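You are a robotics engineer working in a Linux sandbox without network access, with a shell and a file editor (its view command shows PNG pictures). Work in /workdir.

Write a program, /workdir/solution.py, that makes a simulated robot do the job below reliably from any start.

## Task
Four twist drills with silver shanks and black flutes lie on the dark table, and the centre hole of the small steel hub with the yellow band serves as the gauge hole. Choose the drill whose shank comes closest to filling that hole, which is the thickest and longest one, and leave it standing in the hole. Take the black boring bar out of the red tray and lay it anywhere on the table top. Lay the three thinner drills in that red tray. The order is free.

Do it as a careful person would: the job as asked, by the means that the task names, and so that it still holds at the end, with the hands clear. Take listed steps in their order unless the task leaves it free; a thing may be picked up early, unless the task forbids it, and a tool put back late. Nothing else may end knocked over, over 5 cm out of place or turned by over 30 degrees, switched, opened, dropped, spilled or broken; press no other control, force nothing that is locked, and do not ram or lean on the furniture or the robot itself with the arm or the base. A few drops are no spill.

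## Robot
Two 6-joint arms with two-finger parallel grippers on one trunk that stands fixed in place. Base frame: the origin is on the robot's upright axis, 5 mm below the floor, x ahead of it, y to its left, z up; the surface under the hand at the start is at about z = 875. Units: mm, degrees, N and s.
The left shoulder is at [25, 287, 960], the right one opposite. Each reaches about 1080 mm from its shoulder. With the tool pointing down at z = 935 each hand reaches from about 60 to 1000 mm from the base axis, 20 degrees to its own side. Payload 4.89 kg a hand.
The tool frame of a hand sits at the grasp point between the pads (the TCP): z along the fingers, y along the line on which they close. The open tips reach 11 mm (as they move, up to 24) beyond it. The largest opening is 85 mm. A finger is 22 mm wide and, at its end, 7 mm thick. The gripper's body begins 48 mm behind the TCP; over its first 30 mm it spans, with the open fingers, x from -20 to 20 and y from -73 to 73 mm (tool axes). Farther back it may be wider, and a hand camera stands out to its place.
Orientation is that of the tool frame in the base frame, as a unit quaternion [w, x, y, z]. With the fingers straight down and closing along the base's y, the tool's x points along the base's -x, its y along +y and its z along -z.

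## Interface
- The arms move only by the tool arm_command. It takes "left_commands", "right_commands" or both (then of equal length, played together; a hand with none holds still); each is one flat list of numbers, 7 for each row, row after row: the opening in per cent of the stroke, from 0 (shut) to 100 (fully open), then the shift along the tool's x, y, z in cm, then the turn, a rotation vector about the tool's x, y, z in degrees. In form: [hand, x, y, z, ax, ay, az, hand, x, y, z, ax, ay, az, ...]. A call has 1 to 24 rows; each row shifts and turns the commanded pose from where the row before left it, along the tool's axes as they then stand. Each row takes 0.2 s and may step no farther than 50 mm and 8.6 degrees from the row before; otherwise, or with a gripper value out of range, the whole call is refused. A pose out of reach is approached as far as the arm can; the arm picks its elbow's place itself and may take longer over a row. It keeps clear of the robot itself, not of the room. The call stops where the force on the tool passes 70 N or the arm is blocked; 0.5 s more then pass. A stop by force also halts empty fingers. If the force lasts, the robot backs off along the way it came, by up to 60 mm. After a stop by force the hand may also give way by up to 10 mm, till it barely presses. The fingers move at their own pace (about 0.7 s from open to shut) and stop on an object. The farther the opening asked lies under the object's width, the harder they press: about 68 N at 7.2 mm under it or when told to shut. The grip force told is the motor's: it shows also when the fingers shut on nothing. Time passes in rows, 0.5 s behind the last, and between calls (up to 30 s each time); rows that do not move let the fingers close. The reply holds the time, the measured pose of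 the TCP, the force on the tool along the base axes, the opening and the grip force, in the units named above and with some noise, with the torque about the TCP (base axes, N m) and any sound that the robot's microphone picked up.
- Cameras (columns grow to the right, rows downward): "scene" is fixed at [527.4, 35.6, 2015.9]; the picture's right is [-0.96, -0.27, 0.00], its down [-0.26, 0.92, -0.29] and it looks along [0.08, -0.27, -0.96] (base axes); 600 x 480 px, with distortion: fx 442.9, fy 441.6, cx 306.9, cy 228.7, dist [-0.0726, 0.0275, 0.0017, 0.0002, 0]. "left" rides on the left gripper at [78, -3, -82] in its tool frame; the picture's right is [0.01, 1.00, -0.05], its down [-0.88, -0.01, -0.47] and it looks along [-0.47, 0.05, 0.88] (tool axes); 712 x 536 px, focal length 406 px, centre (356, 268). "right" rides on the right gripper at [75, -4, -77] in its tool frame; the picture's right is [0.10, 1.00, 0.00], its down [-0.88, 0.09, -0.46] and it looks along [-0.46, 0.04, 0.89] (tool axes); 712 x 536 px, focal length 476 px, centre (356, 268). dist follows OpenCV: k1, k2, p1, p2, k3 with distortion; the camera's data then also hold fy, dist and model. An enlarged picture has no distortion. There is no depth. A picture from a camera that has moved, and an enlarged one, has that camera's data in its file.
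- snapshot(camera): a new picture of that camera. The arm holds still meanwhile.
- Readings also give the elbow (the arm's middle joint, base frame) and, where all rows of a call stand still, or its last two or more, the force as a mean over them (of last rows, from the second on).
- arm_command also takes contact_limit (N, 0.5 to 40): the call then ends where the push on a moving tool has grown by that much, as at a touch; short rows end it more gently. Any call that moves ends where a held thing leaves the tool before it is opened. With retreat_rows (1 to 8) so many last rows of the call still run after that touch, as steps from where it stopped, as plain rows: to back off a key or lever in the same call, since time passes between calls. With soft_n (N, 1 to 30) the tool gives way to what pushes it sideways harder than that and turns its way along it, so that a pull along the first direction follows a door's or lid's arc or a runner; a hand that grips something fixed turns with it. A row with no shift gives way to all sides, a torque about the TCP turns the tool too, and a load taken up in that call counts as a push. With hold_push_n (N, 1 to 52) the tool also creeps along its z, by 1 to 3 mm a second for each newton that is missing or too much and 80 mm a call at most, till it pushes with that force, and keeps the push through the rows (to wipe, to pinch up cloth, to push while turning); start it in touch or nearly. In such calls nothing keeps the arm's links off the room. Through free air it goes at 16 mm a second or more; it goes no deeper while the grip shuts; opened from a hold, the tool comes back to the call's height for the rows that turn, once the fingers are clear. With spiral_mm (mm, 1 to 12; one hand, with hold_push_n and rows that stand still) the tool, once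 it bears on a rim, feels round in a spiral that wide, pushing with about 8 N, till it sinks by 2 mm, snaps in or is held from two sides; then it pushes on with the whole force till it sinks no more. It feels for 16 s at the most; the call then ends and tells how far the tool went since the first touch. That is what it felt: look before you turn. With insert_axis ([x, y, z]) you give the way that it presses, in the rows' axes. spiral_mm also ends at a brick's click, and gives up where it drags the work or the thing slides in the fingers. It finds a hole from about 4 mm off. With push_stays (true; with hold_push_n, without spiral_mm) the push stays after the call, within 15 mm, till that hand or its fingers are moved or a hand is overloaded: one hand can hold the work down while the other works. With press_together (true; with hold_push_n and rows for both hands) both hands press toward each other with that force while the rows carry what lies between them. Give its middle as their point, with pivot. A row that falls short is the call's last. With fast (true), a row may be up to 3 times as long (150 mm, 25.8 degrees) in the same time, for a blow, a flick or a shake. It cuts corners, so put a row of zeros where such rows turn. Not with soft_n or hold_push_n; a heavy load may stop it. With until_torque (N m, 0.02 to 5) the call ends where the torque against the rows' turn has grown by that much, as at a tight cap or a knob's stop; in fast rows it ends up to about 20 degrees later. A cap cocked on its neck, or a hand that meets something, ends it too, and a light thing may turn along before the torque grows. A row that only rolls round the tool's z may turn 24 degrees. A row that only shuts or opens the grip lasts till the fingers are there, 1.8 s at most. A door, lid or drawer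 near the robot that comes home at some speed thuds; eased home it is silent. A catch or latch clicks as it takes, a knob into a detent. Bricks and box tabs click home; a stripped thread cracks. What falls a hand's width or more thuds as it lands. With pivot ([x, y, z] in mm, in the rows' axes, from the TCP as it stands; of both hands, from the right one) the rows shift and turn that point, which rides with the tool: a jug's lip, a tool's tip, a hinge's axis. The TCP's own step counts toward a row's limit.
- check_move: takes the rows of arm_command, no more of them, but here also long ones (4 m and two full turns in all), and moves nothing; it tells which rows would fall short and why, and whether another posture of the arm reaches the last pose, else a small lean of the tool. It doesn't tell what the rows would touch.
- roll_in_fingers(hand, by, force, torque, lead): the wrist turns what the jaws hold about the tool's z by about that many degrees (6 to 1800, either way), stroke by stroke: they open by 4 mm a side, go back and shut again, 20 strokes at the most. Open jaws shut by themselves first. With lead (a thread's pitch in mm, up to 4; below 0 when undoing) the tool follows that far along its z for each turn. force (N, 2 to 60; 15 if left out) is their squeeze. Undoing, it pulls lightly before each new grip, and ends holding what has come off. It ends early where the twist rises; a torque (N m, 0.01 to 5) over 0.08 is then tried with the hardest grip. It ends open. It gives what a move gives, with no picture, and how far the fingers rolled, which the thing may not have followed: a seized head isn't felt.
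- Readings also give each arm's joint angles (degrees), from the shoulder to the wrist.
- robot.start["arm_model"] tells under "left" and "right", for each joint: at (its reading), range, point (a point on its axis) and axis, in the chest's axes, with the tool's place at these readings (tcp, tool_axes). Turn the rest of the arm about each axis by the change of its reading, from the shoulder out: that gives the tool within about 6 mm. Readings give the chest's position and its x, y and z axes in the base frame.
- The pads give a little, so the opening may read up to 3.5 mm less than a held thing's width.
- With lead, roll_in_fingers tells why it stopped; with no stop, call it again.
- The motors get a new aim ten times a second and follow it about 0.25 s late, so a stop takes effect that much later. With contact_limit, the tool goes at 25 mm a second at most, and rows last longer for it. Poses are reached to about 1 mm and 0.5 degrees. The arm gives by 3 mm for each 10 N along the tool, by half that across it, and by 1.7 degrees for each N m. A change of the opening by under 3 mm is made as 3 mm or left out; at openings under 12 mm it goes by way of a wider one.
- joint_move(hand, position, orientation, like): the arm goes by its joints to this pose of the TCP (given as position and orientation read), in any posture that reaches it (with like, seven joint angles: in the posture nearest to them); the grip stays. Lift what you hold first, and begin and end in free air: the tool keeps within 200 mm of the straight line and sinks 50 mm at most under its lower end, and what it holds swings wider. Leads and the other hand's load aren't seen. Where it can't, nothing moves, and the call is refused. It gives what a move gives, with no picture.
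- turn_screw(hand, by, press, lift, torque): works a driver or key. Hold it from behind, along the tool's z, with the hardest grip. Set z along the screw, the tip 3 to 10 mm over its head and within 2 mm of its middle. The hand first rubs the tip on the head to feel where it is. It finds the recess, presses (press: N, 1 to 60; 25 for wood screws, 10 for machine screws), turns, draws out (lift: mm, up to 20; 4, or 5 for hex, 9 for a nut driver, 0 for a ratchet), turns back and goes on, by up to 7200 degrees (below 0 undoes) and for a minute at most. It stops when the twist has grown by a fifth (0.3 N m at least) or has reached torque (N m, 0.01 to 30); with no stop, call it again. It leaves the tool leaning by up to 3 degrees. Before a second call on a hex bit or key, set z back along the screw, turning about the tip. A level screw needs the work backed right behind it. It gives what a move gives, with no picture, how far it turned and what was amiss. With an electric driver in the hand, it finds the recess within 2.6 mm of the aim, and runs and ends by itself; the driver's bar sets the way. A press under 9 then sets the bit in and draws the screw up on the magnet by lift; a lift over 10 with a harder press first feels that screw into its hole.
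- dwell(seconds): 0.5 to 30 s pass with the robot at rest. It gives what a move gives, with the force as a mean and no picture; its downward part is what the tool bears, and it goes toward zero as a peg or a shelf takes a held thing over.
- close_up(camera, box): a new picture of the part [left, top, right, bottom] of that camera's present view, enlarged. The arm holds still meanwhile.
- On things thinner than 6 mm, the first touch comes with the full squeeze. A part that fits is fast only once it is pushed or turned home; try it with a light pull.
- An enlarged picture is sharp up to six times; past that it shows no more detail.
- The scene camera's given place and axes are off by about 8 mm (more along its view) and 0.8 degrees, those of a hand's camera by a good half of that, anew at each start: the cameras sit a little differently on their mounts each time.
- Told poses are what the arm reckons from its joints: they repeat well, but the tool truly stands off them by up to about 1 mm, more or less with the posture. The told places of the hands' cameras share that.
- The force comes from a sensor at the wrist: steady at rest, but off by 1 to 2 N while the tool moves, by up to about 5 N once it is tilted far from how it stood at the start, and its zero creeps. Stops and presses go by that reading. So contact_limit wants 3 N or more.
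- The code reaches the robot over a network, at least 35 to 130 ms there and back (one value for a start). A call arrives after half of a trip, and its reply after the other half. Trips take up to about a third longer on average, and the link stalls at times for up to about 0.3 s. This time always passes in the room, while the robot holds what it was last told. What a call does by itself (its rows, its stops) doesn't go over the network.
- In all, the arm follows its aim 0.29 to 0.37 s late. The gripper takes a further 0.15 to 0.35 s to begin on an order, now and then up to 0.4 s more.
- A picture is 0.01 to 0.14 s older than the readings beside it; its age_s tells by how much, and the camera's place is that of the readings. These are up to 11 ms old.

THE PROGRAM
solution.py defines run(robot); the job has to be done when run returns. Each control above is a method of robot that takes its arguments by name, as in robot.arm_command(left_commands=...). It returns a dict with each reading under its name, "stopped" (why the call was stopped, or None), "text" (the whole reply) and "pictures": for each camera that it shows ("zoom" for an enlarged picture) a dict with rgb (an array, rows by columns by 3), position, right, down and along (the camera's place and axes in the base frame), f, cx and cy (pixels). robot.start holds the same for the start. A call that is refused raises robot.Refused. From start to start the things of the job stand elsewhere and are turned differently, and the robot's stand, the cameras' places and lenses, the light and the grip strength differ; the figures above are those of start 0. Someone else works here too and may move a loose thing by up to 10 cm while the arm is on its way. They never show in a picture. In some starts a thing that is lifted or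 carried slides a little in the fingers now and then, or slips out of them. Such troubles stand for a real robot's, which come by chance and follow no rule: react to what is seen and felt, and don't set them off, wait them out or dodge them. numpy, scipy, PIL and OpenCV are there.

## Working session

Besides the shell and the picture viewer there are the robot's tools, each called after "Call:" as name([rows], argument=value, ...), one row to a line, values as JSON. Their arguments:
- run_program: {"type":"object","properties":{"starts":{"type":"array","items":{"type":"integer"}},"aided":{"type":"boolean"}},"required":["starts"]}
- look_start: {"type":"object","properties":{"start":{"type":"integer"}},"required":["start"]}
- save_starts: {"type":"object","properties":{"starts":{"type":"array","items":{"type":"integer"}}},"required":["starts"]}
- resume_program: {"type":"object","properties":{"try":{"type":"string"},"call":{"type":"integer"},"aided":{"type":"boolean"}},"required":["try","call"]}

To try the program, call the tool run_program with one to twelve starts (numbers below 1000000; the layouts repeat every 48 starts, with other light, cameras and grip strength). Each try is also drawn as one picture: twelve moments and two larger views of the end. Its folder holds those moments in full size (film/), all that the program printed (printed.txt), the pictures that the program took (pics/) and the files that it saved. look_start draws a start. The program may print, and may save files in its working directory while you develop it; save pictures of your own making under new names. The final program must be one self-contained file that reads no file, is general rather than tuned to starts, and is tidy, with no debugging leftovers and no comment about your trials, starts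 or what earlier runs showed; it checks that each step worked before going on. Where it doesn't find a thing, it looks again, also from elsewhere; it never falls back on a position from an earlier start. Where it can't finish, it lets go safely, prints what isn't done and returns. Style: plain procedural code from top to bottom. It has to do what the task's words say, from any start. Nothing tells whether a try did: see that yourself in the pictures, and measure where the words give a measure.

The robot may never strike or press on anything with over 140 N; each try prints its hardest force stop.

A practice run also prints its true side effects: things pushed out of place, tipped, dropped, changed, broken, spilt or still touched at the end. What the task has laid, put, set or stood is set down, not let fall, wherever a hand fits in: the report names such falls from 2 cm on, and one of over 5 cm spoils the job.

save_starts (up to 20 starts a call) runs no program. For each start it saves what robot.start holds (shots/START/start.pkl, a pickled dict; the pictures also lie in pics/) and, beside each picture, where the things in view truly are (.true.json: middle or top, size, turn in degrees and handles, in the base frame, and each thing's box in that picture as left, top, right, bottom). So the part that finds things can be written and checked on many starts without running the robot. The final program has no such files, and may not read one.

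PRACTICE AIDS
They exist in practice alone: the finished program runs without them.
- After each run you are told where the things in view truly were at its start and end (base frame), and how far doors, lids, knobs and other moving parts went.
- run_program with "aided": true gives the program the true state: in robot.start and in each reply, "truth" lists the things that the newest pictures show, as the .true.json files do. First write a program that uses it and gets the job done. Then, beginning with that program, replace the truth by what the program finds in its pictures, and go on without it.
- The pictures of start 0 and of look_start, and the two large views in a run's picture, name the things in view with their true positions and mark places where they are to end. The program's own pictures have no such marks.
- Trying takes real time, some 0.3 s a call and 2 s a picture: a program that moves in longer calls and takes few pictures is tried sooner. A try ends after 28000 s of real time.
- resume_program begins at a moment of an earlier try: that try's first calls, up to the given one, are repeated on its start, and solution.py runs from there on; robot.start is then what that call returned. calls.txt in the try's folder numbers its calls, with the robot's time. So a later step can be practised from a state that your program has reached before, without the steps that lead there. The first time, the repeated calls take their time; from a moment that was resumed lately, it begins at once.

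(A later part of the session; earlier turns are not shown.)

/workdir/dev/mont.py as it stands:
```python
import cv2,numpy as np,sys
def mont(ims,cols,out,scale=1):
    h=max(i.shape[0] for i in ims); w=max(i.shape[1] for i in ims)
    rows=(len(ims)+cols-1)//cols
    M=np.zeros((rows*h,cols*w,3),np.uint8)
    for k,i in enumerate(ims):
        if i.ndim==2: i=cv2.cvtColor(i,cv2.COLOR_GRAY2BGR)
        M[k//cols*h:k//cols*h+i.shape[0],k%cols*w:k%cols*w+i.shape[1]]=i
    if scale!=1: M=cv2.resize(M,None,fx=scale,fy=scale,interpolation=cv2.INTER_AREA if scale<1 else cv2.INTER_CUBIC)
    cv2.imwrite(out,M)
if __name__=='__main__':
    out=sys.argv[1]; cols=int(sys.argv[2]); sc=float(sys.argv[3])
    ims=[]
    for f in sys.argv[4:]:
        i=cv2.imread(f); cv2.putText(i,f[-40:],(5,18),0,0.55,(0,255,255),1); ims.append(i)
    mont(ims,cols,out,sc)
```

```bash
cd /workdir; cat > dev/stats.py <<'E'
import json,pickle,numpy as np,sys
np.set_printoptions(precision=0,suppress=True,linewidth=200)
for s in range(int(sys.argv[1]),48):
    T=json.load(open(f'shots/{s}/pics/000_scene.true.json'))['things']
    st=pickle.load(open(f'shots/{s}/start.pkl','rb'))
    g=lambda n,k:[t for t in T if t['name']==n and k in t]
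    tab=g('bay 7 table','top')[0]; tr=g('red tool tray','top')[0]; trb=g('red tool tray','centre')[0]
    a=np.radians(tr['yaw']); u=np.array([np.cos(a),np.sin(a)]); 
    o=np.array(tr['top'][:2])
    if (np.array(tab['top'][:2])-o)@u<0: u=-u
    v=np.array([-u[1],u[0]])
    L=lambda p:np.array([(np.array(p[:2])-o)@u,(np.array(p[:2])-o)@v])
    ya=np.degrees(np.arctan2(u[1],u[0]))
    b=g('boring bar','centre')[0]; h=g('leak master hub','centre')
    print(s,'tray',np.array(tr['top']),round(ya),'tab',L(tab['top']),tab['top'][2],'bar',L(b['centre']),round(b['yaw']-ya),'hub',L(h[0]['centre']) if h else None,'cast',[L(c['centre']) for c in g('carrier casting','centre')], 'L',np.array(st['left_position']),'R',np.array(st['right_position']),st['left_orientation'],st['right_orientation'])
    print('     ',[ (L(d['centre']).round().tolist(),round((d['yaw']-ya+180)%360-180),int(d['size'][0])) for d in sorted(g('twist drill','centre'),key=lambda d:d['size'][0])], [round(p['f']) for p in st['pictures'].values()],['dist' in p for p in st['pictures'].values()], set(t['name'] for t in T)-{'boring bar','bay 7 table','twist drill','red tool tray','hub bore','leak master hub','carrier casting','job card','mill 6 main switch'})
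E
python3 dev/stats.py 0
```

```text
0 tray [779.  20. 960.] -49 tab [ 264. -271.] 875.0 bar [-80.  -1.] -2 hub [ 157. -371.] cast [array([ 312., -308.]), array([ 560., -277.])] L [ 538.  154. 1132.] R [ 631. -390. 1109.] [0.0, 0.0, 1.0, 0.0] [0.0, 0.0, 1.0, 0.0]
      [([-15.0, -125.0], -73, 100), ([-97.0, -122.0], 72, 112), ([-172.0, -169.0], -71, 124), ([58.0, -176.0], -88, 148)] [443, 476, 406] [True, False, False] set()
1 tray [836.  75. 963.] -48 tab [ 264. -272.] 878.0 bar [-80.   1.] -2 hub [ 142. -131.] cast [] L [ 539.  324. 1138.] R [ 518. -213. 1167.] [0.0, 0.0, 1.0, 0.0] [-0.001, 0.001, 1.0, 0.0]
      [([-51.0, -88.0], 95, 100), ([-96.0, -93.0], 87, 112), ([-141.0, -215.0], 82, 124), ([19.0, -274.0], -29, 148)] [614, 424, 438] [True, False, False] set()
2 tray [751. 189. 959.] -44 tab [ 268. -268.] 874.0 bar [-80.  -1.] -2 hub [  40. -394.] cast [array([ 295., -159.])] L [ 560.  395. 1128.] R [ 545. -129. 1111.] [0.0, 0.0, 1.0, 0.0] [0.0, 0.0, 1.0, 0.0]
      [([-30.0, -112.0], -80, 100), ([-83.0, -61.0], -93, 112), ([-126.0, -212.0], -121, 124), ([132.0, -159.0], -59, 148)] [626, 409, 394] [True, False, False] set()
3 tray [879. 159. 952.] -39 tab [ 267. -268.] 867.0 bar [-80.  -0.] -2 hub [ 111. -377.] cast [] L [ 589.  337. 1172.] R [ 541. -146. 1136.] [0.0, -0.001, 1.0, 0.0] [0.0, 0.0, 1.0, 0.0]
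      [([109.0, -130.0], 142, 100), ([-101.0, -117.0], -168, 112), ([-111.0, -214.0], 127, 124), ([201.0, -264.0], 154, 148)] [614, 447, 451] [True, False, False] set()
4 tray [778.  60. 946.] -52 tab [ 267. -268.] 861.0 bar [-80.   0.] -2 hub [ 138. -203.] cast [array([ 333., -248.])] L [ 503.  247. 1175.] R [ 503. -248. 1097.] [0.0, -0.001, 1.0, 0.0] [-0.001, 0.0, 1.0, 0.0]
      [([-19.0, -158.0], -75, 100), ([-73.0, -109.0], 116, 112), ([-117.0, -269.0], -29, 124), ([57.0, -202.0], -96, 148)] [396, 390, 424] [True, False, False] set()
5 tray [794.  97. 956.] -46 tab [ 267. -269.] 871.0 bar [-80.  -1.] -2 hub [ 173. -288.] cast [array([ 348., -315.])] L [ 606.  260. 1103.] R [ 511. -231. 1130.] [0.0, 0.0, 1.0, 0.0] [0.0, 0.001, 1.0, 0.0]
      [([-29.0, -235.0], 59, 100), ([-85.0, -114.0], 165, 112), ([-188.0, -324.0], 91, 124), ([21.0, -364.0], -45, 148)] [546, 396, 401] [True, False, False] set()
6 tray [797.  74. 965.] -47 tab [ 263. -272.] 880.0 bar [-80.   1.] -2 hub [-152. -352.] cast [] L [ 553.  327. 1175.] R [ 540. -151. 1175.] [0.001, 0.0, 1.0, 0.0] [0.0, 0.001, 1.0, -0.001]
      [([-46.0, -216.0], -103, 100), ([-62.0, -96.0], 83, 112), ([-148.0, -252.0], -19, 124), ([87.0, -310.0], -109, 148)] [543, 397, 392] [True, False, False] set()
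7 tray [780. 122. 960.] -49 tab [ 264. -271.] 875.0 bar [-79.   0.] -2 hub [ 250. -257.] cast [array([ 401., -292.])] L [ 528.  188. 1181.] R [ 589. -187. 1142.] [0.0, 0.0, 1.0, 0.0] [0.0, 0.0, 1.0, 0.0]
      [([61.0, -193.0], -108, 100), ([7.0, -138.0], 98, 112), ([-36.0, -413.0], -39, 124), ([91.0, -335.0], -119, 148)] [449, 448, 420] [True, False, False] set()
8 tray [762. 168. 954.] -39 tab [ 264. -272.] 869.0 bar [-80.   1.] -2 hub [  62. -218.] cast [] L [ 531.  342. 1118.] R [ 460. -113. 1203.] [0.0, 0.0, 1.0, 0.0] [0.0, 0.0, 1.0, 0.0]
      [([-32.0, -73.0], 53, 100), ([-61.0, -311.0], -90, 112), ([-171.0, -301.0], -115, 124), ([52.0, -306.0], -166, 148)] [583, 378, 478] [True, False, False] set()
9 tray [780. 150. 946.] -40 tab [ 266. -270.] 861.0 bar [-80.  -0.] -2 hub [  70. -436.] cast [] L [ 603.  229. 1091.] R [ 534. -170. 1165.] [0.0, 0.001, 1.0, 0.0] [0.0, 0.0, 1.0, 0.0]
      [([47.0, -204.0], -94, 100), ([22.0, -84.0], -59, 112), ([-146.0, -231.0], -72, 124), ([183.0, -310.0], -52, 148)] [626, 380, 378] [True, False, False] set()
10 tray [768.  74. 952.] -49 tab [ 265. -269.] 867.0 bar [-79.   0.] -2 hub [-157. -278.] cast [array([ 367., -193.])] L [ 478.  293. 1152.] R [ 544. -134. 1108.] [0.0, 0.0, 1.0, 0.0] [0.0, -0.001, 1.0, 0.001]
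      [([-12.0, -80.0], -77, 100), ([-95.0, -103.0], -100, 112), ([-184.0, -133.0], -153, 124), ([90.0, -106.0], -27, 148)] [608, 439, 437] [True, False, False] set()
11 tray [767. 148. 962.] -43 tab [ 262. -272.] 877.0 bar [-80.   1.] -2 hub [ 102. -388.] cast [array([ 337., -329.])] L [ 530.  293. 1110.] R [ 545. -131. 1137.] [0.0, 0.0, 1.0, 0.0] [0.0, 0.0, 1.0, 0.0]
      [([-62.0, -164.0], 111, 100), ([-163.0, -117.0], 157, 112), ([-195.0, -271.0], 92, 124), ([42.0, -256.0], -34, 148)] [603, 417, 452] [True, False, False] set()
12 tray [794.  82. 959.] -48 tab [ 265. -271.] 874.0 bar [-80.  -1.] -2 hub [ 125. -242.] cast [] L [ 480.  289. 1171.] R [ 525. -198. 1146.] [0.0, 0.0, 1.0, 0.0] [0.0, -0.001, 1.0, 0.0]
      [([-32.0, -55.0], -93, 100), ([-111.0, -77.0], 125, 112), ([-176.0, -122.0], 80, 124), ([93.0, -94.0], -178, 148)] [614, 409, 407] [True, False, False] set()
13 tray [436. 654. 957.] 4 tab [ 266. -268.] 872.0 bar [-80.  -0.] -2 hub [ -95. -343.] cast [] L [ 330.  453. 1143.] R [ 388.   10. 1184.] [0.002, 0.0, 1.0, 0.0] [0.0, 0.0, 1.0, 0.0]
      [([-14.0, -81.0], -106, 100), ([-109.0, -153.0], 47, 112), ([-195.0, -128.0], 92, 124), ([140.0, -259.0], -124, 148)] [602, 442, 478] [True, False, False] set()
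14 tray [ 715. -332.  946.] -83 tab [ 263. -272.] 861.0 bar [-81.   1.] -2 hub [-110. -267.] cast [array([ 350., -196.])] L [ 474.   -1. 1149.] R [ 518. -466. 1184.] [0.0, 0.001, 1.0, 0.0] [0.0, 0.0, 1.0, 0.0]
      [([-13.0, -38.0], -108, 100), ([-84.0, -162.0], 17, 112), ([-180.0, -66.0], -101, 124), ([52.0, -213.0], -164, 148)] [626, 443, 411] [True, False, False] set()
15 tray [760. 165. 945.] -38 tab [ 265. -270.] 860.0 bar [-80.  -0.] -2 hub [ -62. -378.] cast [array([ 321., -324.])] L [ 532.  278. 1127.] R [ 525. -197. 1097.] [0.0, 0.0, 1.0, 0.0] [0.0, 0.0, 1.0, 0.0]
      [([61.0, -173.0], 149, 100), ([13.0, -101.0], -154, 112), ([-144.0, -279.0], -91, 124), ([134.0, -357.0], -102, 148)] [558, 478, 377] [True, False, False] set()
16 tray [779. 213. 956.] -44 tab [ 265. -270.] 871.0 bar [-81.  -0.] -2 hub [ -73. -388.] cast [array([ 277., -376.])] L [ 464.  314. 1099.] R [ 468.  -75. 1156.] [0.0, 0.0, 1.0, 0.0] [0.0, 0.0, 1.0, 0.0]
      [([-43.0, -245.0], 11, 100), ([-89.0, -168.0], -8, 112), ([-184.0, -394.0], 85, 124), ([1.0, -320.0], 164, 148)] [373, 439, 433] [True, False, False] set()
17 tray [779.  76. 947.] -42 tab [ 265. -270.] 862.0 bar [-81.  -0.] -2 hub [ -35. -325.] cast [array([ 272., -227.])] L [ 622.  338. 1102.] R [ 522. -206. 1172.] [0.0, 0.0, 1.0, 0.0] [0.0, 0.0, 1.0, 0.001]
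      [([-26.0, -91.0], -97, 100), ([-126.0, -96.0], -111, 112), ([-184.0, -234.0], -37, 124), ([85.0, -118.0], 54, 148)] [586, 471, 394] [True, False, False] set()
18 tray [774. 113. 957.] -49 tab [ 264. -271.] 872.0 bar [-79.   0.] -2 hub [-186. -205.] cast [] L [ 498.  257. 1102.] R [ 537. -161. 1141.] [0.0, 0.0, 1.0, -0.001] [0.0, 0.0, 1.0, 0.0]
      [([-21.0, -38.0], -75, 100), ([-113.0, -94.0], -91, 112), ([-185.0, -78.0], -123, 124), ([133.0, -125.0], -133, 148)] [597, 399, 447] [True, False, False] set()
19 tray [792.  88. 956.] -51 tab [ 265. -270.] 871.0 bar [-80.  -1.] -2 hub [ 217. -363.] cast [] L [ 529.  186. 1149.] R [ 522. -204. 1184.] [0.001, 0.0, 1.0, 0.0] [0.0, 0.0, 1.0, 0.0]
      [([61.0, -75.0], 151, 100), ([23.0, -203.0], -155, 112), ([-58.0, -340.0], 27, 124), ([99.0, -302.0], -66, 148)] [564, 413, 422] [True, False, False] set()
20 tray [775. 213. 963.] -39 tab [ 264. -271.] 878.0 bar [-80.  -0.] -2 hub [-188. -324.] cast [] L [ 582.  404. 1129.] R [ 461. -114. 1165.] [0.001, 0.0, 1.0, 0.0] [-0.001, 0.0, 1.0, 0.0]
      [([74.0, -99.0], 132, 100), ([-89.0, -151.0], -140, 112), ([-166.0, -191.0], -88, 124), ([128.0, -263.0], 10, 148)] [317, 445, 409] [True, False, False] set()
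21 tray [753. 135. 951.] -39 tab [ 265. -269.] 866.0 bar [-80.  -0.] -2 hub [ 231. -415.] cast [array([ 423., -316.])] L [ 517.  216. 1116.] R [ 560. -256. 1108.] [0.0, 0.001, 1.0, 0.0] [-0.001, 0.0, 1.0, 0.0]
      [([2.0, -91.0], 22, 100), ([-82.0, -159.0], 109, 112), ([-144.0, -301.0], 151, 124), ([110.0, -249.0], 123, 148)] [596, 444, 378] [True, False, False] set()
22 tray [769.  71. 958.] -45 tab [ 267. -269.] 874.0 bar [-80.  -1.] -2 hub [ 162. -107.] cast [] L [ 501.  328. 1204.] R [ 542. -144. 1168.] [0.0, 0.0, 1.0, 0.0] [0.0, 0.0, 1.0, 0.0]
      [([-48.0, -98.0], -35, 100), ([-153.0, -84.0], -150, 112), ([-182.0, -214.0], -47, 124), ([36.0, -112.0], 72, 148)] [397, 417, 467] [True, False, False] set()
23 tray [836.  20. 959.] -52 tab [ 267. -269.] 874.0 bar [-80.  -1.] -2 hub [  25. -241.] cast [] L [ 517.  216. 1183.] R [ 527. -191. 1203.] [0.0, -0.001, 1.0, 0.0] [-0.001, 0.0, 1.0, 0.0]
      [([-28.0, -63.0], -85, 100), ([-88.0, -70.0], -83, 112), ([-125.0, -302.0], -66, 124), ([54.0, -102.0], -85, 148)] [626, 427, 414] [True, False, False] set()
24 tray [ 697. -368.  949.] -83 tab [ 264. -272.] 864.0 bar [-80.  -0.] -2 hub [  87. -423.] cast [array([ 349., -212.])] L [ 474.   -2. 1159.] R [ 529. -592. 1097.] [0.0, 0.0, 1.0, 0.0] [0.0, 0.0, 1.0, 0.0]
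      [([-30.0, -71.0], -96, 100), ([-83.0, -78.0], -83, 112), ([-165.0, -228.0], -62, 124), ([89.0, -104.0], -169, 148)] [627, 471, 392] [True, False, False] set()
25 tray [762. 185. 948.] -43 tab [ 264. -272.] 863.0 bar [-80.   1.] -2 hub [-177. -290.] cast [] L [ 454.  420. 1117.] R [ 462. -110. 1168.] [0.0, 0.0, 1.0, 0.0] [0.0, 0.001, 1.0, 0.001]
      [([-56.0, -96.0], -55, 100), ([-105.0, -138.0], -97, 112), ([-177.0, -158.0], -90, 124), ([83.0, -202.0], 70, 148)] [608, 379, 455] [True, False, False] set()
26 tray [842. 147. 945.] -44 tab [ 265. -269.] 860.0 bar [-80.   1.] -2 hub [ 165. -299.] cast [] L [ 645.  374. 1091.] R [ 544. -137. 1134.] [-0.001, 0.0, 1.0, -0.002] [-0.001, 0.001, 1.0, 0.0]
      [([-21.0, -72.0], -103, 100), ([-118.0, -84.0], 99, 112), ([-167.0, -96.0], -97, 124), ([49.0, -278.0], -142, 148)] [626, 459, 464] [True, False, False] set()
27 tray [883.  72. 965.] -48 tab [ 265. -269.] 880.0 bar [-80.   1.] -2 hub [   8. -310.] cast [] L [ 548.  250. 1146.] R [ 590. -241. 1124.] [0.001, 0.001, 1.0, 0.0] [0.0, 0.0, 1.0, 0.0]
      [([-23.0, -85.0], -18, 100), ([-110.0, -137.0], 106, 112), ([-138.0, -278.0], -38, 124), ([134.0, -149.0], 92, 148)] [602, 462, 411] [True, False, False] set()
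28 tray [757.  20. 954.] -48 tab [ 265. -269.] 869.0 bar [-80.   1.] -2 hub [ -13. -338.] cast [array([ 288., -211.])] L [ 504.  244. 1195.] R [ 497. -258. 1169.] [-0.001, 0.001, 1.0, 0.0] [0.001, 0.0, 1.0, 0.0]
      [([2.0, -93.0], -91, 100), ([-95.0, -74.0], 140, 112), ([-138.0, -270.0], -104, 124), ([73.0, -213.0], -92, 148)] [614, 453, 431] [True, False, False] set()
29 tray [784. 201. 954.] -40 tab [ 264. -271.] 869.0 bar [-80.   1.] -2 hub None cast [] L [ 459.  322. 1202.] R [ 466.  -84. 1183.] [0.0, 0.0, 1.0, 0.0] [0.0, -0.001, 1.0, 0.0]
      [([38.0, -152.0], 117, 100), ([-45.0, -115.0], -129, 112), ([-153.0, -254.0], -153, 124), ([228.0, -344.0], 5, 148)] [595, 451, 460] [True, False, False] set()
30 tray [763. 174. 947.] -43 tab [ 266. -269.] 862.0 bar [-81.  -0.] -2 hub [ 154. -339.] cast [] L [ 490.  273. 1184.] R [ 456. -129. 1191.] [0.0, 0.0, 1.0, 0.0] [0.0, 0.0, 1.0, 0.0]
      [([-27.0, -119.0], -77, 100), ([-66.0, -85.0], -98, 112), ([-150.0, -233.0], -163, 124), ([112.0, -165.0], -140, 148)] [614, 414, 383] [True, False, False] set()
31 tray [776.  84. 964.] -50 tab [ 263. -272.] 880.0 bar [-80.   1.] -2 hub [ -59. -411.] cast [array([ 286., -365.])] L [ 516.  218. 1126.] R [ 530. -184. 1109.] [0.0, 0.0, 1.0, 0.0] [0.0, 0.0, 1.0, 0.0]
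      [([43.0, -277.0], 147, 100), ([-46.0, -86.0], -5, 112), ([-123.0, -318.0], -80, 124), ([89.0, -414.0], -164, 148)] [515, 471, 437] [True, False, False] set()
32 tray [753. 192. 947.] -40 tab [ 264. -271.] 862.0 bar [-80.   1.] -2 hub [ 184. -180.] cast [] L [ 557.  358. 1168.] R [ 467.  -85. 1184.] [0.0, 0.0, 1.0, 0.0] [0.0, 0.0, 1.0, 0.0]
      [([-36.0, -223.0], 136, 100), ([-102.0, -202.0], -76, 112), ([-112.0, -310.0], -13, 124), ([68.0, -241.0], -81, 148)] [608, 468, 419] [True, False, False] set()
33 tray [816.  29. 947.] -46 tab [ 266. -268.] 862.0 bar [-80.   1.] -2 hub [-111. -343.] cast [] L [ 530.  182. 1120.] R [ 520. -208. 1173.] [0.0, 0.0, 1.0, 0.0] [0.0, 0.0, 1.0, 0.0]
      [([-14.0, -34.0], -100, 100), ([-102.0, -65.0], -90, 112), ([-179.0, -63.0], -74, 124), ([88.0, -207.0], -6, 148)] [601, 473, 435] [True, False, False] set()
34 tray [769.  92. 959.] -49 tab [ 266. -270.] 874.0 bar [-80.  -1.] -2 hub [ 127. -206.] cast [array([ 331., -338.])] L [ 540.  327. 1105.] R [ 526. -192. 1171.] [0.001, 0.002, 1.0, 0.001] [0.001, 0.0, 1.0, 0.0]
      [([-8.0, -122.0], -132, 100), ([-88.0, -245.0], -68, 112), ([-179.0, -304.0], -86, 124), ([35.0, -286.0], -78, 148)] [411, 459, 387] [True, False, False] set()
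35 tray [747. 106. 961.] -44 tab [ 265. -270.] 876.0 bar [-80.   1.] -2 hub [ 164. -402.] cast [array([ 344., -377.])] L [ 503.  248. 1176.] R [ 550. -225. 1126.] [0.0, 0.0, 1.0, -0.001] [0.0, 0.0, 1.0, 0.0]
      [([19.0, -174.0], 150, 100), ([-45.0, -102.0], 22, 112), ([-164.0, -375.0], -99, 124), ([40.0, -287.0], 98, 148)] [602, 396, 434] [True, False, False] set()
36 tray [778. 137. 955.] -43 tab [ 266. -269.] 870.0 bar [-80.   1.] -2 hub [ -31. -395.] cast [array([ 285., -192.])] L [ 596.  446. 1099.] R [ 545. -130. 1122.] [0.0, 0.0, 1.0, 0.0] [0.001, 0.001, 1.0, 0.003]
      [([-31.0, -84.0], -103, 100), ([-79.0, -89.0], -114, 112), ([-168.0, -114.0], -100, 124), ([65.0, -162.0], 173, 148)] [440, 394, 397] [True, False, False] set()
37 tray [851. 161. 960.] -46 tab [ 264. -271.] 875.0 bar [-81.   0.] -2 hub [  -3. -386.] cast [array([ 334., -263.])] L [ 513.  310. 1131.] R [ 522. -204. 1108.] [0.001, 0.0, 1.0, 0.0] [0.0, 0.0, 1.0, 0.0]
      [([101.0, -118.0], 21, 100), ([-92.0, -95.0], -100, 112), ([-142.0, -196.0], 149, 124), ([127.0, -250.0], -155, 148)] [421, 400, 454] [True, False, False] set()
38 tray [757.  95. 952.] -42 tab [ 264. -269.] 867.0 bar [-81.  -0.] -2 hub [ -33. -418.] cast [array([ 370., -335.])] L [ 499.  255. 1132.] R [ 525. -195. 1155.] [0.001, 0.0, 1.0, 0.0] [-0.001, 0.0, 1.0, 0.0]
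      [([16.0, -217.0], 47, 100), ([-108.0, -103.0], 135, 112), ([-182.0, -332.0], 79, 124), ([98.0, -295.0], 98, 148)] [580, 414, 426] [True, False, False] set()
39 tray [761.  25. 948.] -50 tab [ 264. -272.] 863.0 bar [-80.   0.] -2 hub [ 127. -359.] cast [array([ 290., -382.])] L [ 548.  120. 1152.] R [ 621. -389. 1150.] [0.001, 0.0, 1.0, -0.001] [0.0, 0.0, 1.0, 0.0]
      [([-17.0, -298.0], 72, 100), ([-47.0, -172.0], -58, 112), ([-159.0, -335.0], 28, 124), ([66.0, -412.0], 100, 148)] [396, 384, 412] [True, False, False] set()
40 tray [751. 199. 951.] -43 tab [ 263. -272.] 866.0 bar [-81.  -0.] -2 hub [ 133. -414.] cast [array([ 362., -265.])] L [ 462.  315. 1155.] R [ 548. -117. 1092.] [0.0, 0.001, 1.0, -0.001] [0.0, 0.0, 1.0, 0.001]
      [([-28.0, -204.0], -135, 100), ([-121.0, -87.0], 89, 112), ([-175.0, -219.0], 159, 124), ([-17.0, -354.0], -149, 148)] [602, 453, 479] [True, False, False] set()
41 tray [757. 166. 965.] -42 tab [ 265. -270.] 880.0 bar [-79.  -0.] -2 hub [ 124. -385.] cast [] L [ 516.  332. 1153.] R [ 468.  -75. 1157.] [0.001, 0.0, 1.0, 0.0] [0.0, 0.001, 1.0, 0.0]
      [([-57.0, -90.0], 117, 100), ([-74.0, -216.0], -104, 112), ([-154.0, -240.0], 117, 124), ([36.0, -228.0], -3, 148)] [633, 383, 456] [True, False, False] set()
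42 tray [470. 603. 955.] 1 tab [ 263. -271.] 870.0 bar [-80.   0.] -2 hub [-103. -351.] cast [] L [ 332.  897. 1101.] R [ 472.   50. 1123.] [0.0, 0.0, 1.0, 0.001] [0.001, 0.0, 1.0, 0.0]
      [([-19.0, -81.0], -79, 100), ([-97.0, -97.0], -110, 112), ([-182.0, -172.0], -80, 124), ([95.0, -108.0], -22, 148)] [608, 423, 378] [True, False, False] set()
43 tray [ 685. -392.  958.] -87 tab [ 263. -271.] 874.0 bar [-80.   0.] -2 hub [ -44. -268.] cast [array([ 314., -103.])] L [ 470.  -58. 1121.] R [ 362. -479. 1105.] [0.0, 0.0, 1.0, 0.0] [0.0, -0.002, 1.0, 0.001]
      [([-35.0, -19.0], -79, 100), ([-107.0, -41.0], -107, 112), ([-159.0, -236.0], -30, 124), ([20.0, -99.0], 85, 148)] [620, 413, 418] [True, False, False] set()
44 tray [827.  88. 960.] -48 tab [ 267. -267.] 875.0 bar [-81.   0.] -2 hub [ 239. -301.] cast [] L [ 616.  247. 1107.] R [ 526. -195. 1133.] [0.0, 0.001, 1.0, 0.0] [0.0, 0.0, 1.0, 0.0]
      [([72.0, -81.0], -142, 100), ([24.0, -190.0], -96, 112), ([-67.0, -240.0], 54, 124), ([127.0, -236.0], -100, 148)] [614, 381, 417] [True, False, False] set()
45 tray [761. 137. 951.] -41 tab [ 267. -269.] 866.0 bar [-79.  -0.] -2 hub [   9. -434.] cast [array([ 385., -325.])] L [ 494.  264. 1159.] R [ 505. -243. 1132.] [0.0, 0.0, 1.0, 0.0] [0.0, 0.0, 1.0, 0.0]
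      [([72.0, -168.0], 86, 100), ([-25.0, -159.0], 114, 112), ([-77.0, -364.0], -85, 124), ([188.0, -268.0], 2, 148)] [608, 385, 440] [True, False, False] set()
46 tray [755. 201. 961.] -42 tab [ 266. -270.] 876.0 bar [-79.  -0.] -2 hub [ -69. -338.] cast [array([ 358., -230.])] L [ 520.  444. 1118.] R [ 544. -133. 1110.] [0.0, 0.0, 1.0, 0.0] [0.0, -0.001, 1.0, 0.0]
      [([-22.0, -71.0], 5, 100), ([-51.0, -145.0], -166, 112), ([-179.0, -259.0], -81, 124), ([39.0, -208.0], -105, 148)] [404, 377, 446] [True, False, False] set()
47 tray [751. 156. 948.] -39 tab [ 263. -271.] 863.0 bar [-80.   1.] -2 hub [  48. -380.] cast [array([ 297., -255.])] L [ 497.  259. 1159.] R [ 539. -152. 1163.] [0.0, 0.0, 1.0, 0.0] [0.0, 0.0, 1.0, 0.0]
      [([-24.0, -84.0], -34, 100), ([-84.0, -128.0], -83, 112), ([-157.0, -146.0], -74, 124), ([127.0, -229.0], -110, 148)] [620, 410, 395] [True, False, False] set()
```

Call:
look_start(start=43)

```text
t: 0.0
left_position: [470.4, -58.3, 1121.4]
left_orientation: [0.0, 0.0, 1.0, 0.0]
left_ft_force: [0.0, 0.0, 0.0]
left_wrist_torque: [0.0, 0.0, 0.0]
left_gripper_width: 85.0
left_gripper_force: 0.0
left_joint angles: [37.1, 16.9, 0.0, 73.5, 90.4, 90.0, 37.1]
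left_elbow: [155.1, 340.0, 1366.9]
right_position: [361.8, -478.6, 1104.6]
right_orientation: [0.0, -0.002, 1.0, 0.001]
right_ft_force: [0.0, 0.0, 0.0]
right_wrist_torque: [0.0, 0.0, 0.0]
right_gripper_width: 85.0
right_gripper_force: 0.1
right_joint angles: [-36.9, -30.3, 0.0, 117.4, 87.0, 89.9, -37.0]
right_elbow: [-107.1, -286.2, 1327.1]
chest position: [-0.1, 0.1, 959.9]
chest axes: [[1.0, 0.0, 0.0], [0.0, 1.0, 0.0], [0.0, 0.0, 1.0]]
pictures: runs/004_start43/pics/000_scene.png, runs/004_start43/pics/000_right.png, runs/004_start43/pics/000_left.png
```

```bash
cd /workdir; python3 dev/mont.py view/a.png 3 0.9 shots/{43,33,18}/pics/000_{scene,left,right}.png
```

```text
(no output)
```

View /workdir/view/a.png

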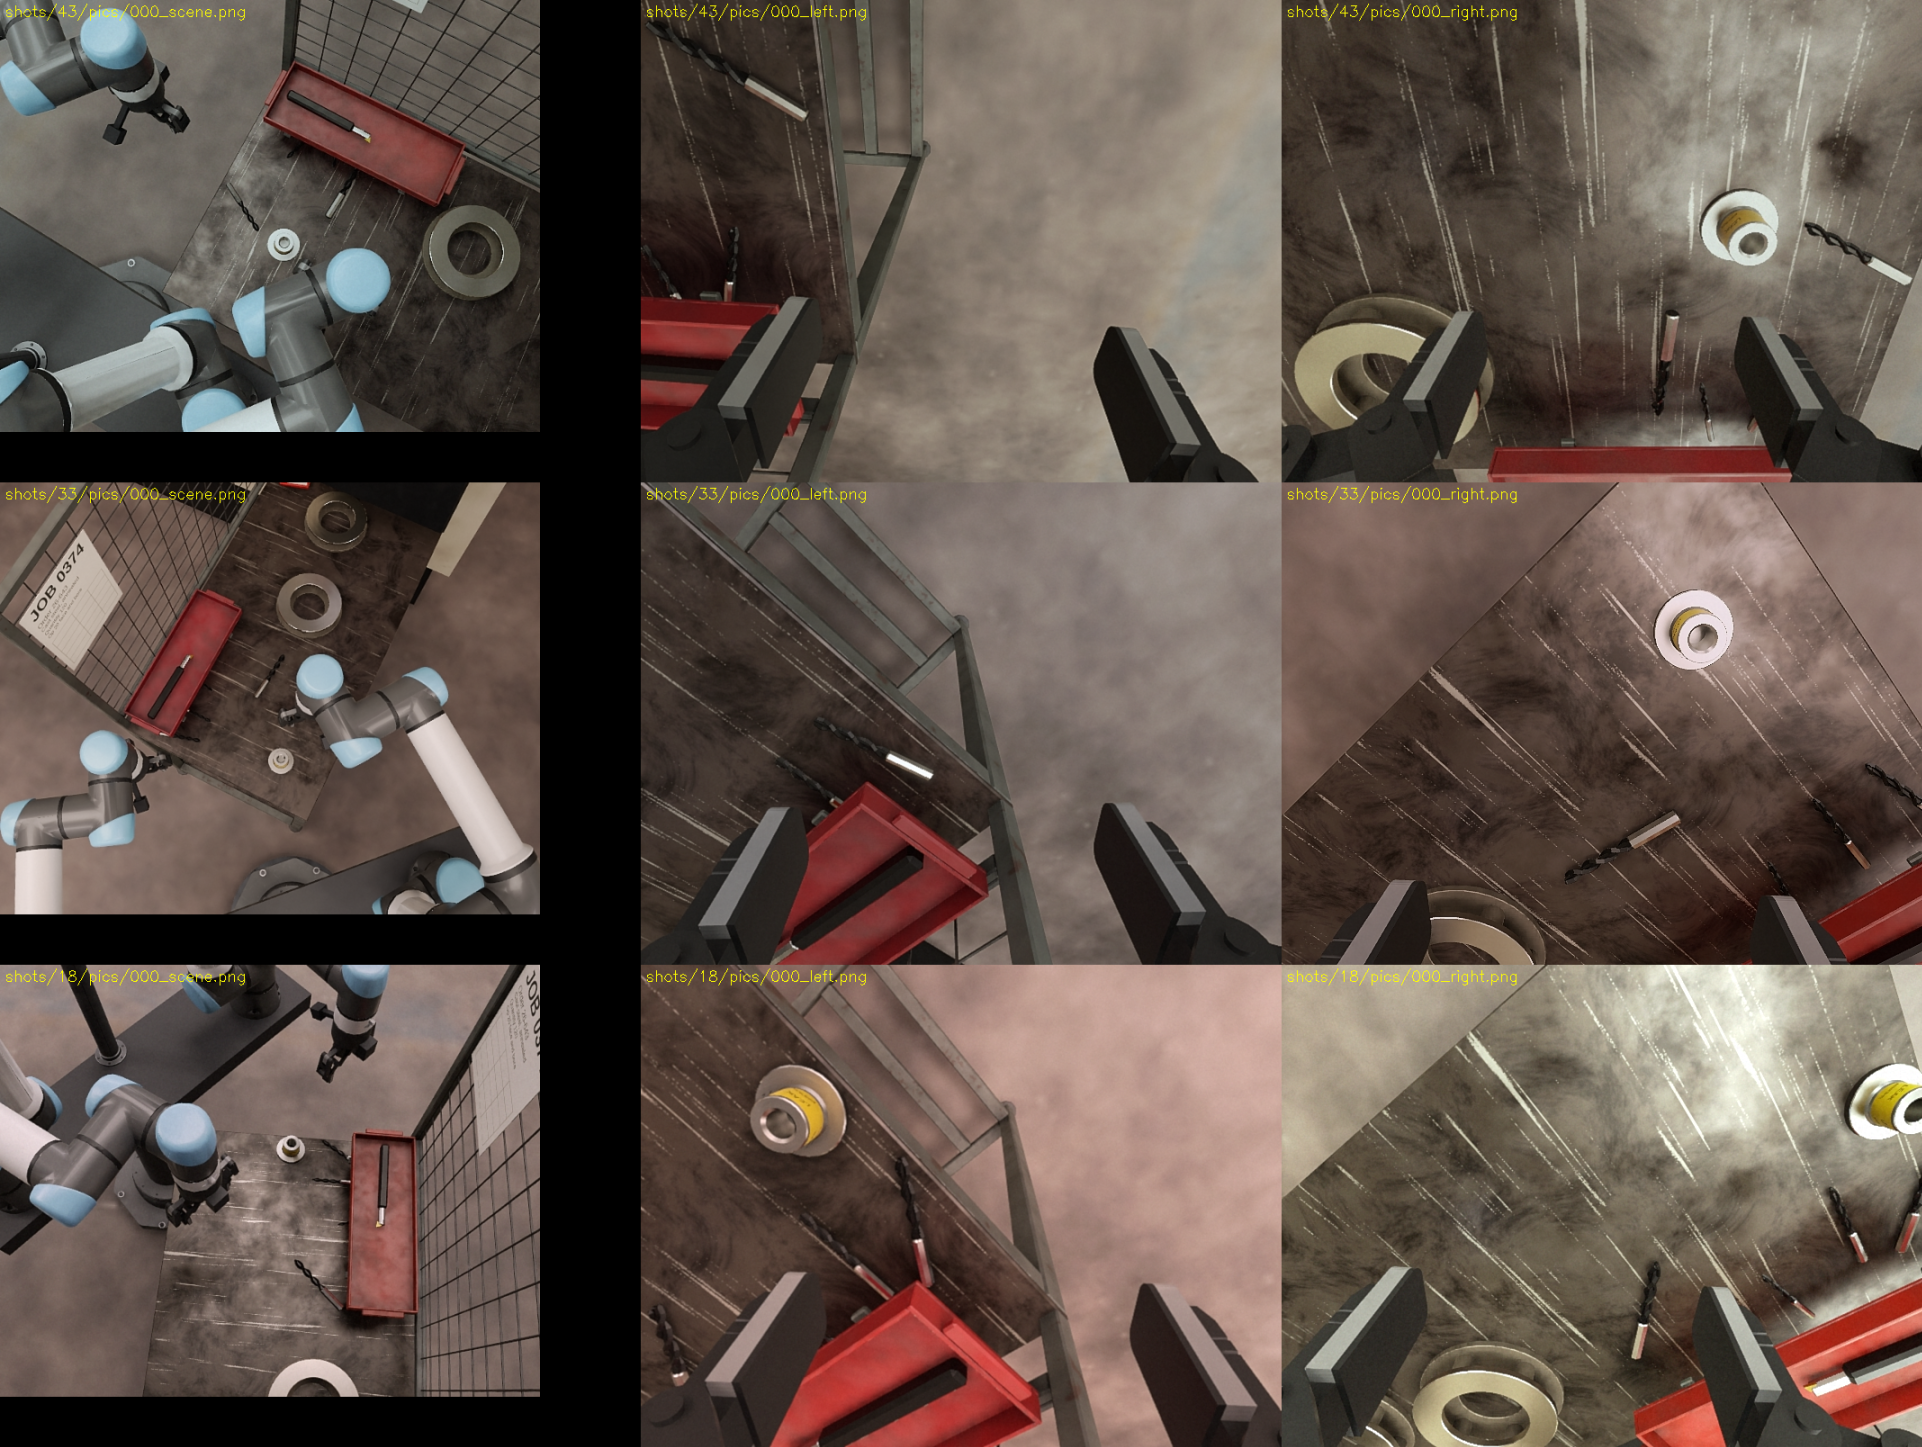

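```bash
cd /workdir; cat > dev/base0.py <<'E'
import numpy as np, pickle, time
from scipy.spatial.transform import Rotation as Rot
np.set_printoptions(precision=2,suppress=True,linewidth=200)
S={}
def pose(h):
    r=S['r']; q=r[h+'_orientation']
    return np.array(r[h+'_position'],float), Rot.from_quat([q[1],q[2],q[3],q[0]]).as_matrix()
def goto(robot,h,p,R,op=None,step=40,**kw):
    if op is not None: S[h]=op
    op=S.get(h,100)
    p0,R0=pose(h); p=np.array(p,float)
    rv=Rot.from_matrix(R0.T@R).as_rotvec()
    n=int(max(1,np.ceil(np.linalg.norm(p-p0)/step),np.ceil(np.degrees(np.linalg.norm(rv))/8)))
    rows=[]
    for k in range(n):
        Rk=R0@Rot.from_rotvec(rv*k/n).as_matrix()
        rows.append([op,*(Rk.T@(p-p0)/n/10),*np.degrees(rv/n)])
    for k in range(0,n,24):
        S['r']=robot.arm_command(**{h+'_commands':[float(x) for r in rows[k:k+24] for x in r]},**kw)
        if S['r']['stopped']: print('STOP',S['r']['stopped']); break
    p1,R1=pose(h)
    print(h,'t',S['r']['t'],'err',p1-p,np.degrees(Rot.from_matrix(R1.T@R).as_rotvec()),S['r'][h+'_joint angles'],S['r'][h+'_ft_force'],S['r'][h+'_gripper_width'])
    return S['r']
def orient(yaw,tilt=0,roll=0):
    # yaw: heading (deg) the camera faces; tilt>0 swings the fingers toward that heading
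    return Rot.from_euler('z',yaw,degrees=True).as_matrix()@Rot.from_euler('x',roll,degrees=True).as_matrix()@Rot.from_euler('y',180-tilt,degrees=True).as_matrix()
def frame(robot):
    T=robot.start['truth']
    if isinstance(T,dict): T=T['things']
    tr=[t for t in T if t['name']=='red tool tray' and 'top' in t][0]; tab=[t for t in T if t['name']=='bay 7 table'][0]
    a=np.radians(tr['yaw']); u=np.array([np.cos(a),np.sin(a),0]); o=np.array([*tr['top'][:2],tab['top'][2]])
    if (np.array(tab['top'])-o)@u<0: u=-u
    v=np.array([-u[1],u[0],0])
    return T,(lambda a,b,c:o+a*u+b*v+np.array([0,0,c])),np.degrees(np.arctan2(u[1],u[0]))
LOG=[]
def snap(robot,cam,box=None,tag=''):
    r=robot.snapshot(camera=cam) if box is None else robot.close_up(camera=cam,box=box)
    LOG.append((tag,cam,box,r,{k:v for k,v in S['r'].items() if k!='pictures'}))
    return r
E
cat dev/base0.py > solution.py; cat >> solution.py <<'E'
def run(robot):
    import os
    print(os.getcwd(), os.cpu_count())
    S['r']=robot.start
    T,W,ya=frame(robot)
    t0=time.time()
    r=goto(robot,'left',W(-330,-60,200),orient(ya,30)); print(r['text'],r.keys(),r['pictures'].keys(),time.time()-t0)
    goto(robot,'left',W(-330,-30,110),orient(ya,60))
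    r=snap(robot,'left'); print(r['text'],r.keys())
    r=snap(robot,'left',[178,100,534,368]); print(r['text'],{k:v for k,v in r['pictures']['zoom'].items() if k!='rgb'},r['pictures']['zoom']['rgb'].shape)
    goto(robot,'left',W(-330,-250,250),orient(ya,62))
    goto(robot,'right',W(-30,-250,200),orient(ya+90,0),op=20)
    snap(robot,'left'); snap(robot,'right')
    goto(robot,'right',W(-30,-250,200),orient(ya+180,0),op=20)
    snap(robot,'left'); snap(robot,'scene')
    goto(robot,'right',W(-30,-250,200),orient(ya+180,0),op=50)
    snap(robot,'left')
    goto(robot,'right',W(-44,-230,120),orient(ya+90,-28),op=100)
    snap(robot,'right'); snap(robot,'right',[178,134,534,402])
    goto(robot,'right',W(60,-260,120),orient(ya+90,40))
    goto(robot,'right',W(60,-260,70),orient(ya+90,50))
    snap(robot,'right'); snap(robot,'right',[178,134,534,402])
    goto(robot,'right',W(60,-260,220),orient(ya+90,0))
    goto(robot,'right',W(-80,-80,220),orient(ya+90,0))
    snap(robot,'right'); snap(robot,'right',[120,134,592,490])
    goto(robot,'right',W(200,-300,250),orient(ya+90,0))
    goto(robot,'left',W(-260,-260,80),orient(ya,50))
    snap(robot,'left'); snap(robot,'left',[178,134,534,402]); snap(robot,'left',[276,220,436,340])
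    pickle.dump(LOG,open('log.pkl','wb'))
E
```

```text
(no output)
```

Call:
run_program(starts=[43], aided=true)

```text
start 43: the program ran to its end; ended at 31 s after 29 calls; force stops 0; side effects: none; picture: runs/005_start43/film.png
truly, at the start (base frame, mm): boring bar middle [681.0, -312.0, 968.0], turned -89.0 degrees; bay 7 table top [428.0, -669.0, 874.0], turned -177.0 degrees; twist drill middle [441.0, -246.0, 879.0], turned -117.0 degrees; red tool tray top [685.0, -392.0, 958.0], turned -87.0 degrees; twist drill middle [638.0, -287.0, 878.0], turned 166.0 degrees; twist drill middle [664.0, -358.0, 877.0], turned -166.0 degrees; twist drill middle [587.0, -417.0, 881.0], turned -2.0 degrees; hub bore top [415.0, -362.0, 883.0], turned 164.0 degrees; leak master hub middle [415.0, -362.0, 896.0], turned 141.0 degrees; red tool tray middle [685.0, -392.0, 968.0], turned -87.0 degrees; carrier casting middle [599.0, -711.0, 896.0], turned -46.0 degrees
truly, at the end (base frame, mm): boring bar middle [681.0, -312.0, 968.0], turned -89.0 degrees; bay 7 table top [428.0, -669.0, 874.0], turned -177.0 degrees; twist drill middle [441.0, -246.0, 879.0], turned -117.0 degrees; red tool tray top [685.0, -392.0, 958.0], turned -87.0 degrees; twist drill middle [638.0, -287.0, 878.0], turned 166.0 degrees; twist drill middle [664.0, -358.0, 877.0], turned -166.0 degrees; twist drill middle [587.0, -417.0, 881.0], turned -2.0 degrees; hub bore top [415.0, -362.0, 883.0], turned 164.0 degrees; leak master hub middle [415.0, -362.0, 896.0], turned 141.0 degrees; carrier casting middle [599.0, -711.0, 896.0], turned -46.0 degrees; red tool tray middle [685.0, -392.0, 968.0], turned -87.0 degrees; mill 6 main switch middle [379.0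, -1022.0, 1304.0], turned to 90.0 degrees (shut 0.0, open 90.0)
truly, parts that move: mill 6 main switch turns from 0 (shut) to 90 (open) degrees: 90 at the start, 90 to 90 on the way, 90 at the end
.1, -286.2, 1327.1]
left joints allow a turn about the tool's z of: [110.0, -230.0]
chest position: [0.0, 0.1, 959.9]
chest axes: [[1.0, 0.0, -0.0001], [0.0, 1.0, 0.0], [0.0001, 0.0, 1.0]] dict_keys(['stopped', 'text', 't', 'left_position', 'left_orientation', 'left_ft_force', 'left_wrist_torque', 'left_gripper_width', 'left_gripper_force', 'left_joint angles', 'left_elbow', 'right_position', 'right_orientation', 'right_ft_force', 'right_wrist_torque', 'right_gripper_width', 'right_gripper_force', 'right_joint angles', 'right_elbow', "left joints allow a turn about the tool's z of", 'chest position', 'chest axes', 'truth', 'pictures']) dict_keys([]) 3.5423965454101562
left t 4.9 err [0.03 0.62 0.2 ] [ 0.25 -0.2   0.03] [13.6, 32.5, 0.0, 98.4, 157.4, 34.2, -59.0] [2.9, 2.1, -1.7] 85.0
taken dict_keys(['stopped', 'text', 'taken', 'truth', 'pictures'])
2.00 times; it has an f, cx and cy of its own {'position': array([627.9,  44.8, 959.2]), 'right': array([ 0.99,  0.09, -0.1 ]), 'down': array([0.1 , 0.01, 1.  ]), 'along': array([ 0.09, -1.  , -0.  ]), 'f': 835.5, 'cx': 356.0, 'cy': 336.0, 'age_s': 0.026} (536, 712, 3)
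left t 7.3 err [ 0.13  0.84 -0.1 ] [-0.06 -0.02  0.06] [21.6, 2.1, 0.0, 120.1, 160.1, 36.5, -45.8] [3.1, 2.1, -2.4] 85.0
right t 8.9 err [ 0.63  0.33 -0.6 ] [-0.11 -0.12 -0.02] [-13.9, -18.7, 0.0, 115.6, 96.8, 90.1, -16.9] [-0.5, 0.3, -0.1] 17.2
right t 12.3 err [-0.67 -0.37 -0.2 ] [ 0.15  0.33 -0.08] [-14.3, -18.9, 0.0, 115.7, 96.6, 89.8, -107.2] [-0.9, 0.1, 0.2] 17.2
right t 14.2 err [ 0.13  0.13 -0.3 ] [-0.16 -0.17 -0.08] [-13.9, -18.9, 0.0, 115.8, 97.0, 90.1, -106.8] [-0.4, 0.3, 0.1] 42.5
right t 17.5 err [ 0.09 -0.8   1.2 ] [-0.04  0.1   0.3 ] [-7.9, 4.5, 0.0, 104.7, 81.7, 95.1, -9.9] [-0.4, -0.3, 0.8] 85.0
right t 20.5 err [ 0.    0.43 -0.3 ] [-0.08 -0.12  0.08] [-51.5, -41.3, 0.0, 152.8, 137.6, 58.6, -47.1] [-1.2, 0.6, -1.7] 85.0
right t 21.5 err [-0.6   0.33 28.1 ] [-0.26 -5.7   0.22] [-55.6, -41.5, 0.0, 158.6, 144.2, 53.6, -49.6] [-1.4, 0.4, -0.4] 85.0
right t 23.7 err [-0.1   0.03  0.1 ] [-0.01  0.23 -0.14] [-28.3, -20.1, 0.0, 113.5, 93.5, 89.9, -31.2] [-1.3, 0.2, 0.0] 85.0
right t 25.8 err [-0.52  0.2  -0.2 ] [ 0.11  0.   -0.14] [-3.3, 6.0, 0.0, 90.9, 96.8, 89.9, -6.2] [-0.8, -0.4, 0.7] 85.0
right t 28.6 err [ 1.52 -1.27  0.  ] [ 0.23  0.12 -0.02] [-49.6, -17.7, 0.0, 107.5, 89.6, 89.8, -52.6] [-0.8, 0.1, 0.6] 85.0
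left t 30.4 err [ 0.15 -0.24  0.5 ] [ 0.04  0.16 -0.16] [32.9, 22.3, 0.0, 117.9, 175.2, 51.6, -41.7] [2.5, 2.0, -1.3] 85.0
```

```bash
cd /workdir; ls -R runs/005_start43 | head -80; head -c 1500 runs/005_start43/printed.txt; cat runs/005_start43/calls.txt | cut -c1-200; python3 dev/mont.py view/a.png 3 0.9 $(ls runs/005_start43/pics/*.png | head -12 | tail -9)
```

```text
runs/005_start43:
calls.txt
film
film.png
log.pkl
pics
printed.txt
solution.py

runs/005_start43/film:
00_0s.png
01_5s.png
02_5s.png
03_12s.png
04_13s.png
05_13s.png
06_18s.png
07_18s.png
08_24s.png
09_30s.png
10_30s.png
11_31s.png

runs/005_start43/pics:
000_left.json
000_left.png
000_right.json
000_right.png
000_scene.json
000_scene.png
003_left.json
003_left.png
004_zoom.json
004_zoom.png
008_left.json
008_left.png
009_right.json
009_right.png
012_left.json
012_left.png
013_scene.json
013_scene.png
015_left.json
015_left.png
017_right.json
017_right.png
019_zoom.json
019_zoom.png
022_right.json
022_right.png
023_zoom.json
023_zoom.png
027_right.json
027_right.png
028_zoom.json
028_zoom.png
032_left.json
032_left.png
033_zoom.json
033_zoom.png
034_zoom.json
034_zoom.png
/workdir/runs/005_start43 2
left t 3.3 err [ 0.19 -0.41 -0.3 ] [-0.08 -0.08 -0.13] [22.2, 22.4, 0.0, 81.4, 117.4, 63.1, -61.7] [0.8, 0.9, -0.7] 85.0
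t: 3.3
left_position: [608.0, -66.0, 1073.7]
left_orientation: [0.187, 0.666, 0.7, -0.178]
left_ft_force: [0.8, 0.9, -0.7]
left_wrist_torque: [-0.18, 0.03, 0.01]
left_gripper_width: 85.0
left_gripper_force: 0.0
left_joint angles: [22.2, 22.4, 0.0, 81.4, 117.4, 63.1, -61.7]
left_elbow: [207.0, 353.0, 1352.8]
right_position: [361.9, -478.7, 1104.6]
right_orientation: [0.0, -0.002, 1.0, 0.001]
right_ft_force: [-0.4, -0.2, -0.5]
right_wrist_torque: [0.03, -0.06, -0.01]
right_gripper_width: 85.0
right_gripper_force: 0.2
right_joint angles: [-36.9, -30.3, 0.0, 117.4, 87.0, 89.9, -37.0]
right_elbow: [-107.1, -286.2, 1327.1]
left joints allow a turn about the tool's z of: [110.0, -230.0]
chest position: [0.0, 0.1, 959.9]
chest axes: [[1.0, 0.0, -0.0001], [0.0, 1.0, 0.0], [0.0001, 0.0, 1.0]] dict_keys(['stopped', 'text', 't', 'left_position', 'left_orientation', 'left_ft_force', 'left_wrist_torque', 'left_gripper_width', 'left_gripper_force', 'left_joint angles', 'left_elbow', 'right_position', 'right_orientation', 'right_ft_force', 'right_wrist_torque', 'right_gripper_width', 'right_gripper_force', 'right_joint angles', 'right_elbow', "left joints allow a turn about the tool's z of", 'chest position', 'chest axes', 'truth', 'pictures']) dict_keys([]) 3.5423965454101562
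left t 4.9 err [0.03 0.62 0.2 ] [ 0.25 -0.2   0.03] [13.6, 32.5, 0.0,1 3.3 s arm_command
2 4.9 s arm_command
3 5.0 s snapshot
4 5.1 s close_up
5 7.3 s arm_command
6 8.9 s arm_command
7 9.0 s snapshot
8 9.1 s snapshot
9 12.3 s arm_command
10 12.4 s snapshot
11 12.5 s snapshot
12 14.2 s arm_command
13 14.3 s snapshot
14 17.5 s arm_command
15 17.7 s snapshot
16 17.8 s close_up
17 20.5 s arm_command
18 21.5 s arm_command
19 21.6 s snapshot
20 21.7 s close_up
21 23.7 s arm_command
22 25.8 s arm_command
23 25.9 s snapshot
24 26.0 s close_up
25 28.6 s arm_command
26 30.4 s arm_command
27 30.5 s snapshot
28 30.6 s close_up
29 30.8 s close_up
```

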